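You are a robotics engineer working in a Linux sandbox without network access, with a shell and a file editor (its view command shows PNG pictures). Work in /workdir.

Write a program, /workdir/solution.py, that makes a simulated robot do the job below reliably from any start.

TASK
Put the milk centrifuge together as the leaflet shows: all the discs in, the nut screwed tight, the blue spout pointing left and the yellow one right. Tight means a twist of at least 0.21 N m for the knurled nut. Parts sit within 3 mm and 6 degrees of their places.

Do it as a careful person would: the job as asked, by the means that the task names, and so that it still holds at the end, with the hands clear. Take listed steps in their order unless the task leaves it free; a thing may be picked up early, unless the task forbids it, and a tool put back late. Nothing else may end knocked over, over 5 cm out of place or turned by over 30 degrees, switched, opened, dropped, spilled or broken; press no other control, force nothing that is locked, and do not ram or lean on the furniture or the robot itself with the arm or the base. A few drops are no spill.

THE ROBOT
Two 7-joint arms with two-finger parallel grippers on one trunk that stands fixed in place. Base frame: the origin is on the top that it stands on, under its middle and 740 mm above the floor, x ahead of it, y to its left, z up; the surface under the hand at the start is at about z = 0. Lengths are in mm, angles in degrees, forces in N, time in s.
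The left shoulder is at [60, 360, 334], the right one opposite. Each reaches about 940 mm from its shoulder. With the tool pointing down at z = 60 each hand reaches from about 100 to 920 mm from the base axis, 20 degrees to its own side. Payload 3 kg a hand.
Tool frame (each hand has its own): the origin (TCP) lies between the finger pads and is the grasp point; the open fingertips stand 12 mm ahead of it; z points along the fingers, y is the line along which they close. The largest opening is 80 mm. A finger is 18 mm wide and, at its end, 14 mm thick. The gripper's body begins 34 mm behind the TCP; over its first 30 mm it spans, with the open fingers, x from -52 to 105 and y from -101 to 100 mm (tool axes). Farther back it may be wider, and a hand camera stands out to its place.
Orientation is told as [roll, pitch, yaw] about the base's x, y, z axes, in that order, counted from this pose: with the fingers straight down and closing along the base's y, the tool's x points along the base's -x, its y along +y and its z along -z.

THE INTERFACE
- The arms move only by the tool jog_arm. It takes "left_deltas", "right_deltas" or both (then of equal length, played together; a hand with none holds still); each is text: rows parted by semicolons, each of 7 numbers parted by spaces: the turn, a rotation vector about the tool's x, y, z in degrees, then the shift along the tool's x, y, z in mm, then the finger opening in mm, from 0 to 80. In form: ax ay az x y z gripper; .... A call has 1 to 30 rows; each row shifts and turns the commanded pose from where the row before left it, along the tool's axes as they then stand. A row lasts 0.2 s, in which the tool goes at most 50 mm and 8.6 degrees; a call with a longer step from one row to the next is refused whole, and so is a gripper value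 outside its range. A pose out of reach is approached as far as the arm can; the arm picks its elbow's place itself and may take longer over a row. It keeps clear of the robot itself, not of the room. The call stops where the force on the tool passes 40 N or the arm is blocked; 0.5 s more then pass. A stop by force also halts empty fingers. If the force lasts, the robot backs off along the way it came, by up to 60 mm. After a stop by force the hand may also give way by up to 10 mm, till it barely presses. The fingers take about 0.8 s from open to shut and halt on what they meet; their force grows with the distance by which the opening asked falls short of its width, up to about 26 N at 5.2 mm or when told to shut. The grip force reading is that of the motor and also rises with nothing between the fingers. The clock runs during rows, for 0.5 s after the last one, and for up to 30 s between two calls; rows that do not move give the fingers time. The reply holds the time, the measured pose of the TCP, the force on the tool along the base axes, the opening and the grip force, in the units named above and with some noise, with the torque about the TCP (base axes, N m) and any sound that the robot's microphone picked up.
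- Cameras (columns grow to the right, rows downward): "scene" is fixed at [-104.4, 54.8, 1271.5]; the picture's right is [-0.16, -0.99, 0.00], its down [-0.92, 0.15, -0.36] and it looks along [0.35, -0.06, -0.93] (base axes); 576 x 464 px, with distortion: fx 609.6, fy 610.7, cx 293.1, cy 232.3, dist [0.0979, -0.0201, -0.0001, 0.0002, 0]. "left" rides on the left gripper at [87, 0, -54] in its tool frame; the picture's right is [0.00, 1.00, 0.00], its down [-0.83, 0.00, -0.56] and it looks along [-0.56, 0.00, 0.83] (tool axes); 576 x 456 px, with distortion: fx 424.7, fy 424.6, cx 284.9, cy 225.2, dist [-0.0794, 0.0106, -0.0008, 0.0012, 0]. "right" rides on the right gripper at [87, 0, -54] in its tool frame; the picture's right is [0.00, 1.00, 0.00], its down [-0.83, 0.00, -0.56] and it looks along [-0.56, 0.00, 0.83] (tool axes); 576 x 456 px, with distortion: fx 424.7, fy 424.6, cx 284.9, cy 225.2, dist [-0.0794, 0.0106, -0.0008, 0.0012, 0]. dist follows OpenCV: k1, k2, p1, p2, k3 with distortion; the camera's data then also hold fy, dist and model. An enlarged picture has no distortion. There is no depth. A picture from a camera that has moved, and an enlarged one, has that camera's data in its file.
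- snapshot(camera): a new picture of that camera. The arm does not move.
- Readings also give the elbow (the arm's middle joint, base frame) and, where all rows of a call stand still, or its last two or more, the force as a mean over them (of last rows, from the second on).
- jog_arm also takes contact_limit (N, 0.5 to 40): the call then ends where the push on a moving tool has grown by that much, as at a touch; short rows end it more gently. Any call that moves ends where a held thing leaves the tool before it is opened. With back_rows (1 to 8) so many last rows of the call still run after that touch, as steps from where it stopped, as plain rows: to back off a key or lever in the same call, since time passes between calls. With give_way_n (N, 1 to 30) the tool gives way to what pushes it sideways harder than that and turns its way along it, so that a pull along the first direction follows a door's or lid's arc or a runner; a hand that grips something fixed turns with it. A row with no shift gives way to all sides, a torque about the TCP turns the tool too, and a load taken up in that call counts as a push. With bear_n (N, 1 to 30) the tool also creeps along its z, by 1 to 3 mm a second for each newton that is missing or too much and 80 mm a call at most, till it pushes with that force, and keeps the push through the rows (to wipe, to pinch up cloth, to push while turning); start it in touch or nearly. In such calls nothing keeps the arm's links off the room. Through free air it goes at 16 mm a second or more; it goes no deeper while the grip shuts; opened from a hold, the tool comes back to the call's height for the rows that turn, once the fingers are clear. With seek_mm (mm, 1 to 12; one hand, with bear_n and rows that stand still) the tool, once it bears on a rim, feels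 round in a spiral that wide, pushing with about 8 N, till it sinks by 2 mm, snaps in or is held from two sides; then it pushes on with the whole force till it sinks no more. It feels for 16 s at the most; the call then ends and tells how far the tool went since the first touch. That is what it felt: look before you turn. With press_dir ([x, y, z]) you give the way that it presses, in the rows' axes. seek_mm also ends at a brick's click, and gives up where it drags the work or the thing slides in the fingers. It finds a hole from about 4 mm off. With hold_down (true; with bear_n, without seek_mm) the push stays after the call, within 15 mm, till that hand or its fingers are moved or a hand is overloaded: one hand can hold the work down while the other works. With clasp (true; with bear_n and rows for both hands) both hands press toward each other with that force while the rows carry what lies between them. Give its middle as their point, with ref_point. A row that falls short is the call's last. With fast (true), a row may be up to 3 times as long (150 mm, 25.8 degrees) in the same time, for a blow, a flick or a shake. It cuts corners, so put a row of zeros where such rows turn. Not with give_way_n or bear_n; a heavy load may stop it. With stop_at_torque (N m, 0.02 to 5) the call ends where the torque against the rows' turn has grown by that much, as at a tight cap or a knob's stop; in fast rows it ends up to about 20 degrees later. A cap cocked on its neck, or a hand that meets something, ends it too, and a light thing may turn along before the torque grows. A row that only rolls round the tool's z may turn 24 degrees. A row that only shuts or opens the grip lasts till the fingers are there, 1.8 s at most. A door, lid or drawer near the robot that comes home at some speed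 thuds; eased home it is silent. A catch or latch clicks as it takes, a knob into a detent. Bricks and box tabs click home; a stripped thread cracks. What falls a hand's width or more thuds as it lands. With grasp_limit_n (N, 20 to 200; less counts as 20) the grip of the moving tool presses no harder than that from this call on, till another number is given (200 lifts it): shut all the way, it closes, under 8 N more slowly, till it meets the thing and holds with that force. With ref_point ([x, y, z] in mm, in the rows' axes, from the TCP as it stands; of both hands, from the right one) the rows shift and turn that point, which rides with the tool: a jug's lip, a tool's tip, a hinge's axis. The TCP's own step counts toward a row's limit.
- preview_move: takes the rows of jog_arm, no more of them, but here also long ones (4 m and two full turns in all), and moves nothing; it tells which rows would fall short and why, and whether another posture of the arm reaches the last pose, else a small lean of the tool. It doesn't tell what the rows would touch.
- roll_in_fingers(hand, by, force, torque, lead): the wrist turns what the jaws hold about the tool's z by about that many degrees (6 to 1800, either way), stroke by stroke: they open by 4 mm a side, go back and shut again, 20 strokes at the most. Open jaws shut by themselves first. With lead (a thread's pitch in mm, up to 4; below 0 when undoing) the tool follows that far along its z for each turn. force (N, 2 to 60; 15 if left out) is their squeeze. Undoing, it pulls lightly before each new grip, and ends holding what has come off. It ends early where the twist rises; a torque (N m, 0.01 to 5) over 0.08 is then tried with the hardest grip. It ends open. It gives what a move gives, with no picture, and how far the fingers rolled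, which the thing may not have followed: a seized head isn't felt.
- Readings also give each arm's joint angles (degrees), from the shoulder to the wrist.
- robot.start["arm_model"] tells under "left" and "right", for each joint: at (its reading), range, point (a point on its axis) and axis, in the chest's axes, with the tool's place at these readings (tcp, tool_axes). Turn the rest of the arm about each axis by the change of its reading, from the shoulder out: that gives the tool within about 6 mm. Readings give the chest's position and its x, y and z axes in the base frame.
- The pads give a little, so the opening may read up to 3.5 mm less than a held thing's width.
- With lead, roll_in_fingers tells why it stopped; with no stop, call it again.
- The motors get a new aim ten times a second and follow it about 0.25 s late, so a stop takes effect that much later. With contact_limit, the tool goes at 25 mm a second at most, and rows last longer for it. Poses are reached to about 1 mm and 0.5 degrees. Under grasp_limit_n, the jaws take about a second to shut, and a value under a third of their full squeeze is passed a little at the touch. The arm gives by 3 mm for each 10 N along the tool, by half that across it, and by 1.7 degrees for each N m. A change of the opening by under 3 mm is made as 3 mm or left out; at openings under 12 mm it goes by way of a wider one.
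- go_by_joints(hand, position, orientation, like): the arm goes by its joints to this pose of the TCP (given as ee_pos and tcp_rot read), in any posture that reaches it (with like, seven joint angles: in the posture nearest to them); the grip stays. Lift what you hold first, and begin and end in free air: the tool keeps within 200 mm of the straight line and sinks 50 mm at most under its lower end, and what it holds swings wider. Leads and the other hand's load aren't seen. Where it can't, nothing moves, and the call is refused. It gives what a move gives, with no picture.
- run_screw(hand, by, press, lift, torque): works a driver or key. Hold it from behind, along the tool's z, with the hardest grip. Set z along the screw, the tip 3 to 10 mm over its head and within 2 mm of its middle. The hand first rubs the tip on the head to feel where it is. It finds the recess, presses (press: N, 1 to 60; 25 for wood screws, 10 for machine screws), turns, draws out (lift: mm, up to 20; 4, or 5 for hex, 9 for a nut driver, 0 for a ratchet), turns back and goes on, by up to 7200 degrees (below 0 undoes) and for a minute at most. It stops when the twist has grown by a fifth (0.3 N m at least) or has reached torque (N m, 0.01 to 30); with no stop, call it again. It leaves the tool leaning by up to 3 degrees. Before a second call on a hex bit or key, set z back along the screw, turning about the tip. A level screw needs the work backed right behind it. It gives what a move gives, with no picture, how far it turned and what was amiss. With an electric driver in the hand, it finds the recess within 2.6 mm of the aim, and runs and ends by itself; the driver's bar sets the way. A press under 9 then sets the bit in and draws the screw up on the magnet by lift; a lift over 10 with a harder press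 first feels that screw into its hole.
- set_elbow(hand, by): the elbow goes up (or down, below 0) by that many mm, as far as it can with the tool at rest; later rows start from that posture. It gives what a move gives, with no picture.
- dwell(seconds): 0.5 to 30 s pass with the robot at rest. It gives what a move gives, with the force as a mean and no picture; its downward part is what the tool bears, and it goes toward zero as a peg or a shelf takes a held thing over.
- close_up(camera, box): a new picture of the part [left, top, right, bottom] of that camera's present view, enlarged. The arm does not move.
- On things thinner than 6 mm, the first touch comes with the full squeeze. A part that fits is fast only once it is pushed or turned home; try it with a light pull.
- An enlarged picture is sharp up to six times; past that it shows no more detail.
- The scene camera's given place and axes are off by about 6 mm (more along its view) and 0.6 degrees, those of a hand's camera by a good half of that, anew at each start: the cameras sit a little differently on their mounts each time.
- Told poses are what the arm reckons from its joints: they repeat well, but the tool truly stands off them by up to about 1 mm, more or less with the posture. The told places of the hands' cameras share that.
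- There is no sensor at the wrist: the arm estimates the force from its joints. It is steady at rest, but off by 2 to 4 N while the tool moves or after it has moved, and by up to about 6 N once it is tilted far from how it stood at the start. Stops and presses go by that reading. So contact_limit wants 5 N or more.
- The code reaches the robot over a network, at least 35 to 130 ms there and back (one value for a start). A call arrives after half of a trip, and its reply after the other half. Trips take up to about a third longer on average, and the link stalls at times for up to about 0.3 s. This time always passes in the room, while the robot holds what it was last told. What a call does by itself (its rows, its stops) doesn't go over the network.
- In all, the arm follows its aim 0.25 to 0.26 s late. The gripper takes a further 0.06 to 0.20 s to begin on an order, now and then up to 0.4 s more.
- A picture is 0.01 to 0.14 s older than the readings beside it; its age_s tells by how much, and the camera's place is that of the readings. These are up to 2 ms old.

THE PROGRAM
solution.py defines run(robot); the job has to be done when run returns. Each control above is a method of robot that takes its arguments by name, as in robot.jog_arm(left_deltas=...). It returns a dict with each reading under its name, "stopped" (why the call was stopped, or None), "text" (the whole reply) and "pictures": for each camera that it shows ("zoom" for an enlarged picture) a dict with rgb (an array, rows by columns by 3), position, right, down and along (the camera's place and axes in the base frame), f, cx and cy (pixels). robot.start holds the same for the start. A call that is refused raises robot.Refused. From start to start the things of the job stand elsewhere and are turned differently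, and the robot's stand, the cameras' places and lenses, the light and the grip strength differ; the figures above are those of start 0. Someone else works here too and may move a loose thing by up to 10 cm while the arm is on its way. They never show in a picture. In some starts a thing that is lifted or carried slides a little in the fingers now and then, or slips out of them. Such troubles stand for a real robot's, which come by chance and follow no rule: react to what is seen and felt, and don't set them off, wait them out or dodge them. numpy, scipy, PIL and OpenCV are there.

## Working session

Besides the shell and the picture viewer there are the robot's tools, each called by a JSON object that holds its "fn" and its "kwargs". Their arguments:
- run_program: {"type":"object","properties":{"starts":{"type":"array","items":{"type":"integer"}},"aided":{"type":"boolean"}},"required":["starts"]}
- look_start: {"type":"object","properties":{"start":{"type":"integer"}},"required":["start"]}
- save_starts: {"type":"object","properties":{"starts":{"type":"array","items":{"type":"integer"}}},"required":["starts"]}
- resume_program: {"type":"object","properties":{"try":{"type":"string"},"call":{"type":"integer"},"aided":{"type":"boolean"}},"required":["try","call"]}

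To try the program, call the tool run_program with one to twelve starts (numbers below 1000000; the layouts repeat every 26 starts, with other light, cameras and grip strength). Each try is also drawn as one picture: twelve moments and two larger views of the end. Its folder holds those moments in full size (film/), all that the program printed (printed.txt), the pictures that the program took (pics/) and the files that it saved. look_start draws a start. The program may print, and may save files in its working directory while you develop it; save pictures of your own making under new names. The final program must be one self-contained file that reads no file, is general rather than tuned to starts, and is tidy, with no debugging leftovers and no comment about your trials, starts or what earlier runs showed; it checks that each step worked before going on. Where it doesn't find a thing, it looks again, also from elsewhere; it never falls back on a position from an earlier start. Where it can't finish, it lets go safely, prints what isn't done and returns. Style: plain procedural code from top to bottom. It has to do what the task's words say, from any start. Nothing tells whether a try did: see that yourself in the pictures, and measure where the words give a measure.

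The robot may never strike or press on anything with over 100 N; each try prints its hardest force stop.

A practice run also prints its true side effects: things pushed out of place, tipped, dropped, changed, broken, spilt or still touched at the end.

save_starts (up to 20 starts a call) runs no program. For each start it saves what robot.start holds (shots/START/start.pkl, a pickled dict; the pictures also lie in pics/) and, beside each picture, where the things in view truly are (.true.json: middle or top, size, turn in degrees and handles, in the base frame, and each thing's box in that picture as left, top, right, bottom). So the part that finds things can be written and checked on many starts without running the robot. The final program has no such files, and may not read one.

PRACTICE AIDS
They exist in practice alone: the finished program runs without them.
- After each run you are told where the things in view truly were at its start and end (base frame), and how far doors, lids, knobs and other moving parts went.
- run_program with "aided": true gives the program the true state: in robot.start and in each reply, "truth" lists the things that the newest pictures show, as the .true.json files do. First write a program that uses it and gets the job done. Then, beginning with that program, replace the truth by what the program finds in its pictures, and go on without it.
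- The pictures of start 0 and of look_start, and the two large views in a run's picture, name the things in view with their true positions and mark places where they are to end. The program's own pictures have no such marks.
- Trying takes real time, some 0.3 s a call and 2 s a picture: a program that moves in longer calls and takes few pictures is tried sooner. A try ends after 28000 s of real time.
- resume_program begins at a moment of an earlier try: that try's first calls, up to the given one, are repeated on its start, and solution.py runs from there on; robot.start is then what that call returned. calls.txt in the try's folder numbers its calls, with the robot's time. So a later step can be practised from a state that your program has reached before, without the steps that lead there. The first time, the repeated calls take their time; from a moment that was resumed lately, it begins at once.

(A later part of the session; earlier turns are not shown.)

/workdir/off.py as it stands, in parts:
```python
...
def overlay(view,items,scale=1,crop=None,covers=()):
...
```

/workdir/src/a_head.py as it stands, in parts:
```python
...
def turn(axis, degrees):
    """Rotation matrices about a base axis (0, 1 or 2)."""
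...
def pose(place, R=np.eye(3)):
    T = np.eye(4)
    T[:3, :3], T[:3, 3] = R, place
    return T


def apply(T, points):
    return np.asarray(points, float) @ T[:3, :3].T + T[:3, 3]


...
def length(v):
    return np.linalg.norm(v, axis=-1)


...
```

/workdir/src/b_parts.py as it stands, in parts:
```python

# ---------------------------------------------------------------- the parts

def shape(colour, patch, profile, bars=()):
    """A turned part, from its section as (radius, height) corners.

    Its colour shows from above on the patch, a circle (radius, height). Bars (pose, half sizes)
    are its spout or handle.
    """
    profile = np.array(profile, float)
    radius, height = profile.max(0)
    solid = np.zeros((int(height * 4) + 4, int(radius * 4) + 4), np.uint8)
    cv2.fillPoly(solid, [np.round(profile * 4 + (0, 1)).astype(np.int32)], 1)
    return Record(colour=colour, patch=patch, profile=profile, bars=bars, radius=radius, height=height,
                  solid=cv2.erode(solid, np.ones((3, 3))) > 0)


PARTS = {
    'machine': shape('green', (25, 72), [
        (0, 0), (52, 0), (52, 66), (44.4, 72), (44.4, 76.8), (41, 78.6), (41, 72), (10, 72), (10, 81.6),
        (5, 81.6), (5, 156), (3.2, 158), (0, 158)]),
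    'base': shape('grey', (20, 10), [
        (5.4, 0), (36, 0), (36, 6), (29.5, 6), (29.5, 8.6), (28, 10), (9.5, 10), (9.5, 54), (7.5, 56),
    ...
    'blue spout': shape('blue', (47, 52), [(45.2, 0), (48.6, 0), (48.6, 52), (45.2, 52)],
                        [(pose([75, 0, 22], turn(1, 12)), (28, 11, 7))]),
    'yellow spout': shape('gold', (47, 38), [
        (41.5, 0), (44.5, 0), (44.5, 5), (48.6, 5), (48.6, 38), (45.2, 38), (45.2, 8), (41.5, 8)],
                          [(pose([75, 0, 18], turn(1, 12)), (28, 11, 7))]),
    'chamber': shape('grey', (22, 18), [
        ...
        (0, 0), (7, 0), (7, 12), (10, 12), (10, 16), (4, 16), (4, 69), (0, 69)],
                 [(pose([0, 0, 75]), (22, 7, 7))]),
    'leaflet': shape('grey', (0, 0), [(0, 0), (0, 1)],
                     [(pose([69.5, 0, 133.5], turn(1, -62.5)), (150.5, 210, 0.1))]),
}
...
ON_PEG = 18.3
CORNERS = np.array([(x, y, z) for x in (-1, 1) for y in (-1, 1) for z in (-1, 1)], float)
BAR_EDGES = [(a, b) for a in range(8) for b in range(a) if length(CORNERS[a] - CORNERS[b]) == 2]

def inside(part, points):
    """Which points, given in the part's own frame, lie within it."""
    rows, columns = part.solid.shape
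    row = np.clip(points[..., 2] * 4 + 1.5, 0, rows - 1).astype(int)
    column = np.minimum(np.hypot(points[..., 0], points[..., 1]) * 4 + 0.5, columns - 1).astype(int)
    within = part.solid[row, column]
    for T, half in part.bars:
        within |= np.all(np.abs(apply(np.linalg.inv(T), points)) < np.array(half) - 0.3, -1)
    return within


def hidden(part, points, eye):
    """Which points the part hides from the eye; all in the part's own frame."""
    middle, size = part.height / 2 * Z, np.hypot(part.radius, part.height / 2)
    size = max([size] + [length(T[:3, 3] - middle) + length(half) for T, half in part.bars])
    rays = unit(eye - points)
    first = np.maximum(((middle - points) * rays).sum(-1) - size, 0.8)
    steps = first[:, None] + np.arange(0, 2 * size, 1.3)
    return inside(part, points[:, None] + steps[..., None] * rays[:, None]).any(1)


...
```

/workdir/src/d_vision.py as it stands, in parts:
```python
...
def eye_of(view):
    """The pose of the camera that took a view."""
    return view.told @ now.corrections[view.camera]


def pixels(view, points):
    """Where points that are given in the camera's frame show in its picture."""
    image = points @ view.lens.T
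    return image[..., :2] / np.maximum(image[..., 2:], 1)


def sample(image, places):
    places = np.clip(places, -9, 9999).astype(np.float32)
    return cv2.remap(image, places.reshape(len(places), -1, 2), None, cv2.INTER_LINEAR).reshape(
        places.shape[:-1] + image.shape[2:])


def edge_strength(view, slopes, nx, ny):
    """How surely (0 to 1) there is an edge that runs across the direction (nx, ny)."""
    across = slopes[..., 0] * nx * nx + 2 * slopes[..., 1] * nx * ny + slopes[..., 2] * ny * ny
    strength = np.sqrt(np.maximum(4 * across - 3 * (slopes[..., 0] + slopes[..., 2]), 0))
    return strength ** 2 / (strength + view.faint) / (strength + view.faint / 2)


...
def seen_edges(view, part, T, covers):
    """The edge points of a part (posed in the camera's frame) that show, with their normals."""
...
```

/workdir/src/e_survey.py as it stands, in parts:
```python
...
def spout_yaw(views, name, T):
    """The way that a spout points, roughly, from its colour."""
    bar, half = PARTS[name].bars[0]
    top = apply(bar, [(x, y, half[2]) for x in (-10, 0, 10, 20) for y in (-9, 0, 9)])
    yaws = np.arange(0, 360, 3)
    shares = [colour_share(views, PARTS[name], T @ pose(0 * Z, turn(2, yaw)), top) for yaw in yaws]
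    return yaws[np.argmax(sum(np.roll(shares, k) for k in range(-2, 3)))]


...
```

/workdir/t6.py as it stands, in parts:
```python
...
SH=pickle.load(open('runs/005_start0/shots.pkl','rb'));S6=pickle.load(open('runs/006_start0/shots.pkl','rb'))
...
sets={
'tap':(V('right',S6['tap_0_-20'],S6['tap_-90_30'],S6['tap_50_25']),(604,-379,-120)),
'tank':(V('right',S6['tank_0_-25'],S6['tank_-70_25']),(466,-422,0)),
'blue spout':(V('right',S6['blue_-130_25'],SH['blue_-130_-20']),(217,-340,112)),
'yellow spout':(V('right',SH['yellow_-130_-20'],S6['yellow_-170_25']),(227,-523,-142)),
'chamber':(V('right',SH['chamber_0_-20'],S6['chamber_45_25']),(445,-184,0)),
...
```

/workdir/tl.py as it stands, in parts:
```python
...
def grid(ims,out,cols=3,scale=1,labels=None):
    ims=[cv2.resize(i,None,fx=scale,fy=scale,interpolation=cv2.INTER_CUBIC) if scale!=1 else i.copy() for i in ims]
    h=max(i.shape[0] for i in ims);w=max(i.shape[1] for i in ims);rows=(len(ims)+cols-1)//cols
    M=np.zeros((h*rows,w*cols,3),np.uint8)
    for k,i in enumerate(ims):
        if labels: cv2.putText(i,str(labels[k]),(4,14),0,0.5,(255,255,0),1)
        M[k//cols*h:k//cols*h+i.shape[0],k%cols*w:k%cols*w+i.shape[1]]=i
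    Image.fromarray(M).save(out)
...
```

View /workdir/v/s.png

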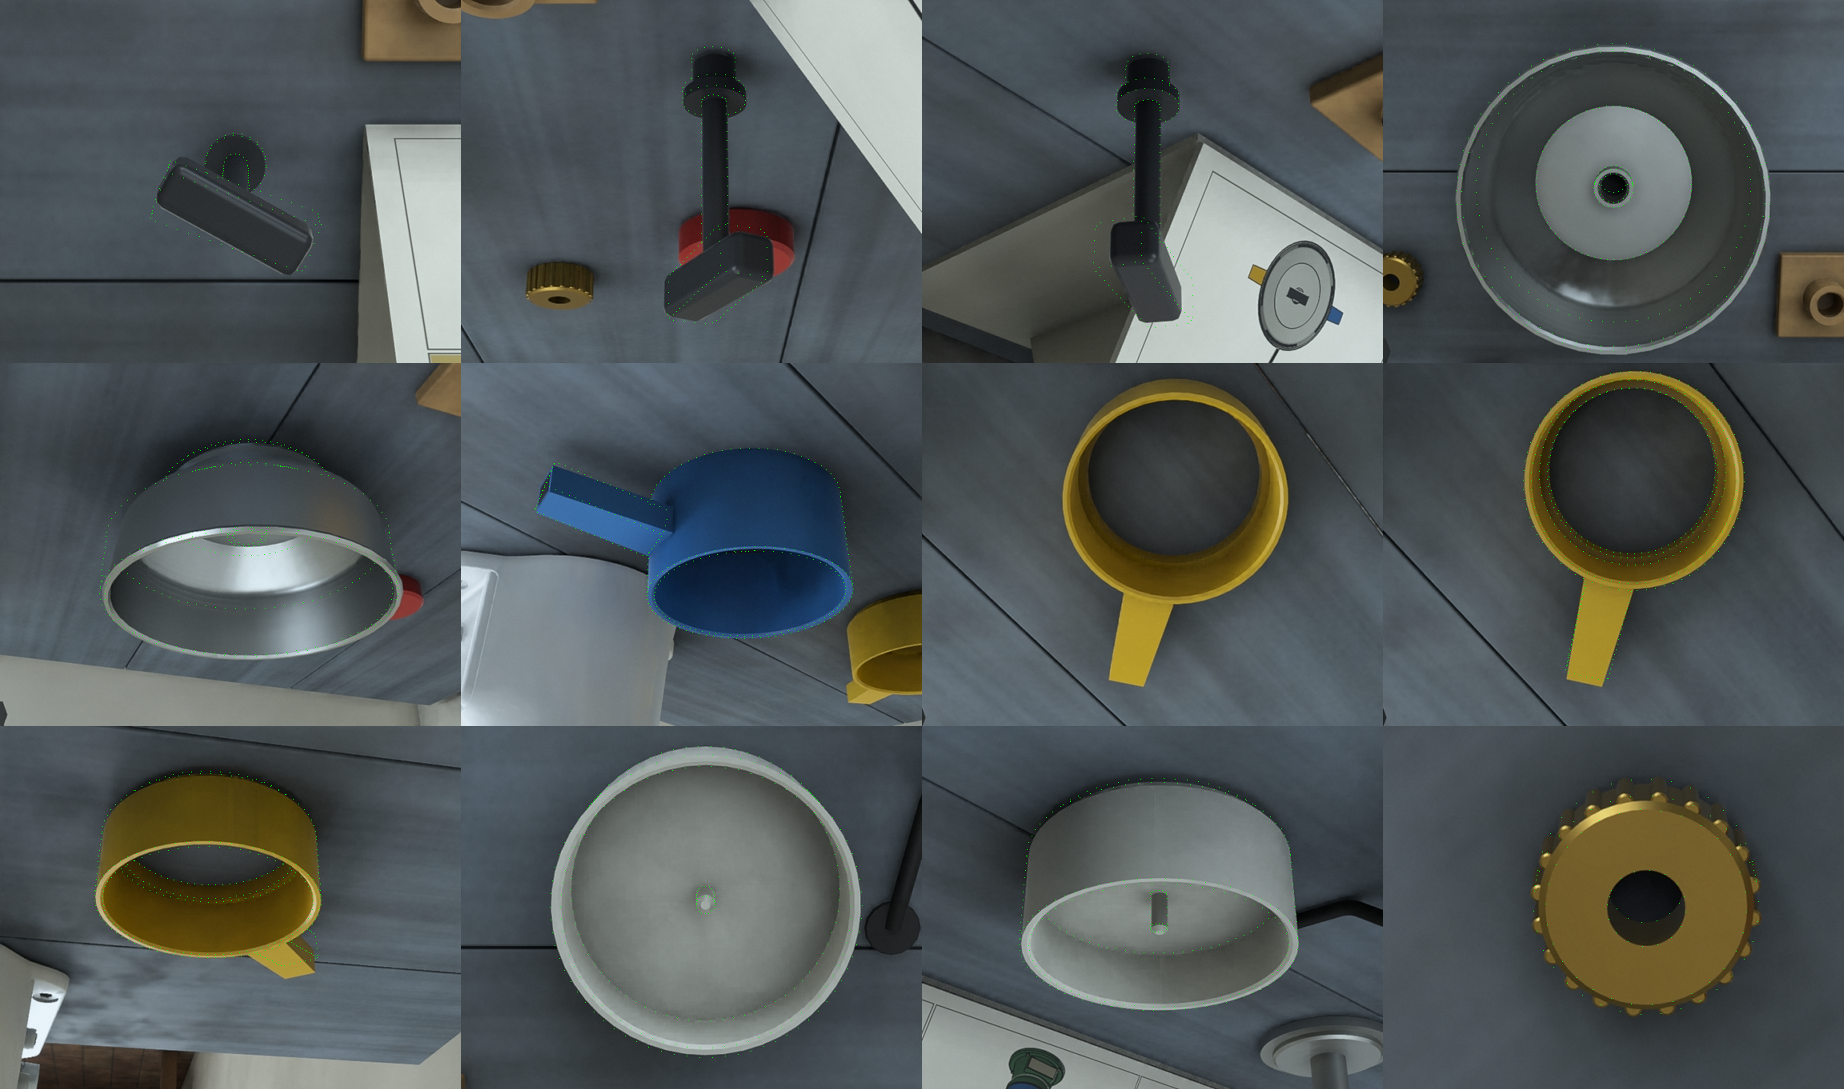

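```bash
cd /workdir && python3 - <<'E'
s=open('src/b_parts.py').read()
s=s.replace("""def shape(colour, patch, profile, bars=()):
    \"\"\"A turned part, from its section as (radius, height) corners.

    Its colour shows from above on the patch, a circle (radius, height). Bars (pose, half sizes)
    are its spout or handle.
    \"\"\"""","""def bar(middle, slope, half, taper=0.0):
    \"\"\"A spout, handle or sheet that runs along x: its pose, its half sizes and its corners.\"\"\"
    T, corners = pose(middle, turn(1, slope)), CORNERS * half
    corners[:, 1] -= taper * CORNERS[:, 0] * CORNERS[:, 1]
    return Record(pose=T, half=np.array(half), corners=apply(T, corners))


def shape(colour, patch, profile, bars=()):
    \"\"\"A turned part, from its section as (radius, height) corners.

    Its colour shows from above on the patch, a circle (radius, height).
    \"\"\"""")
c=s[s.index("CORNERS = np.array"):s.index("\n\ndef inside")]
s=s.replace(c,"")
s=s.replace("the parts\n\n","the parts\n\n"+c+"\n\n",1)
s=s.replace("(pose([75, 0, 22], turn(1, 12)), (28, 11, 7))","bar((75, 0, 22), 12, (28, 11, 7), 1.5)")
s=s.replace("(pose([75, 0, 18], turn(1, 12)), (28, 11, 7))","bar((75, 0, 18), 12, (28, 11, 7), 1.5)")
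s=s.replace("(pose([0, 0, 75]), (22, 7, 7))","bar((0, 0, 75), 0, (22, 7, 7))")
s=s.replace("(pose([69.5, 0, 133.5], turn(1, -62.5)), (150.5, 210, 0.1))","bar((69.5, 0, 133.5), -62.5, (150.5, 210, 0.1))")
s=s.replace("""    for T, half in part.bars:
        within |= np.all(np.abs(apply(np.linalg.inv(T), points)) < np.array(half) - 0.3, -1)""","""    for piece in part.bars:
        within |= np.all(np.abs(apply(np.linalg.inv(piece.pose), points)) < piece.half - (0.3, 2, 0.3), -1)""")
s=s.replace("[length(T[:3, 3] - middle) + length(half) for T, half in part.bars]","[length(piece.corners - middle).max() for piece in part.bars]")
s=s.replace("""    for T, half in part.bars:
        corners = apply(T, CORNERS * half)
        lines += [(corners[a], corners[b]) for a, b in BAR_EDGES]""","""    lines += [(piece.corners[a], piece.corners[b]) for piece in part.bars for a, b in BAR_EDGES]""")
open('src/b_parts.py','w').write(s)
s=open('src/e_survey.py').read()
s=s.replace("""    bar, half = PARTS[name].bars[0]
    top = apply(bar, [(x, y, half[2]) for x in (-10, 0, 10, 20) for y in (-9, 0, 9)])""","""    tube = PARTS[name].bars[0]
    top = apply(tube.pose, [(x, y, tube.half[2]) for x in (-10, 0, 10, 20) for y in (-8, 0, 8)])""")
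open('src/e_survey.py','w').write(s)
E
cat > refine.py <<'E'
from off import *
def soft(view,s):
    k='soft%s'%s
    if not hasattr(view,k): setattr(view,k,cv2.GaussianBlur(view.slopes,(0,0),s))
    return getattr(view,k)
def score(views,part,Ts,s):
    tot=0
    for v,T in zip(views,Ts):
        Tc=np.linalg.inv(eye_of(v))@T
        p,n=seen_edges(v,part,Tc,())
        if not len(p): continue
        sl=sample(soft(v,s),pixels(v,apply(Tc,p)))
        e=edge_strength(v,sl,n[:,0],n[:,1])
        tot+=e.mean()
    return tot/len(views)
def climb(f,x,steps,rounds=3):
    x=np.array(x,float);b=f(x)
    for r in range(rounds):
        for i in range(len(x)):
            if steps[i]==0: continue
            c=[]
            for d in (-3,-2,-1,-.4,.4,1,2,3):
                y=x.copy();y[i]+=d*steps[i];c.append((f(y),d))
            q,d=max(c)
            if q>b: b=q;x[i]+=d*steps[i]
    return x,b
E
cat > t7.py <<'E'
from refine import *
from t6 import sets,V,SH,S6
ims=[]
def go(name,views,groups,build,x0,steps,p0):
    n=len(x0);x=np.r_[x0,np.ravel(p0)];st=np.r_[steps,np.tile([.5,.5,1.5 if PARTS[name].bars else 0],len(p0))]
    Ts=lambda x:[pose([*x[n+3*g:n+3*g+2],0],turn(2,x[n+3*g+2])) for g in groups]
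    for s,k in ((3,1.5),(1.5,.6),(0.7,.25)):
        x,b=climb(lambda x:score(views,build(x),Ts(x),s),x,st*k,2)
    print(name,x.round(1),round(b,2));PARTS[name]=build(x)
    for v,T in zip(views,Ts(x)): ims.append(overlay(v,[(name,T)],1))
go('tap',sets['tap'][0],[0,0,0],lambda x:shape('black',(3,82),[(0,0),(x[0],0),(x[0],x[1]),(x[2],x[1]),(x[2],x[3]),(x[4],x[3]),(x[4],69),(0,69)],[bar((0,0,x[5]),0,x[6:9])]),[7,12,10,16,4,75,21.5,6.5,6.5],[.4]*9,[(604.3,-368.5,62)])
go('blue spout',sets['blue spout'][0],[0,0],lambda x:shape('blue',(47,52),[(45.2,0),(48.6,0),(48.6,52),(45.2,52)],[bar((x[0],0,x[1]),x[2],x[3:6],x[6])]),[75,22,12,28,11,7,1.5],[.7,1,1.5,.7,.5,.5,.4],[(217.2,-340.4,114)])
go('yellow spout',sets['yellow spout'][0],[0,0],lambda x:shape('blue',(47,52),[(41.5, 0), (44.5, 0), (44.5, 5), (48.6, 5), (48.6, 38), (45.2, 38), (45.2, 8), (41.5, 8)],[bar((x[0],0,x[1]),x[2],x[3:6],x[6])]),[75,19,12,28,11,7,1.5],[.7,1,1.5,.7,.5,.5,.4],[(227,-523.8,-142)])
go('tank',sets['tank'][0],[0,0],lambda x:shape('grey',(28,18),[(8,0),(x[0],0),(x[0],5),(x[1],5),(x[1],x[2]),(x[3],x[4]),(x[5],x[6]),(x[7],x[6]),(x[8],x[9]),(x[10],x[11]),(x[12],x[11]),(x[12],x[13]),(x[14],x[13])]),[44.5,47,14,71,36,75,72,72.5,68,36,44,18,10.6,31,8],[.6]*15,[(474.7,-426.2,0)])
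tl.grid(ims[:12],'v/s.png',3,1)
E
time python3 t7.py
```

```text
tap [   6.6   12.7   10.    16.4    3.9   75.1   21.     6.3    5.7  604.2 -368.3   60. ] 0.51
blue spout [  73.4   23.8    7.2   29.4   10.9    7.     1.4  217.3 -340.   114.3] 0.34
yellow spout [  75.    23.4    4.4   27.7   10.9    6.6    1.4  227.2 -523.8 -142.5] 0.64
tank [  42.2   47.8    5.7   71.9   35.1   75.    72.    72.4   65.5   34.1   45.    10.6    9.    30.9    8.6  476.2 -426.2    0. ] 0.67
real	0m22.487s
user	0m23.337s
sys	0m0.319s
```

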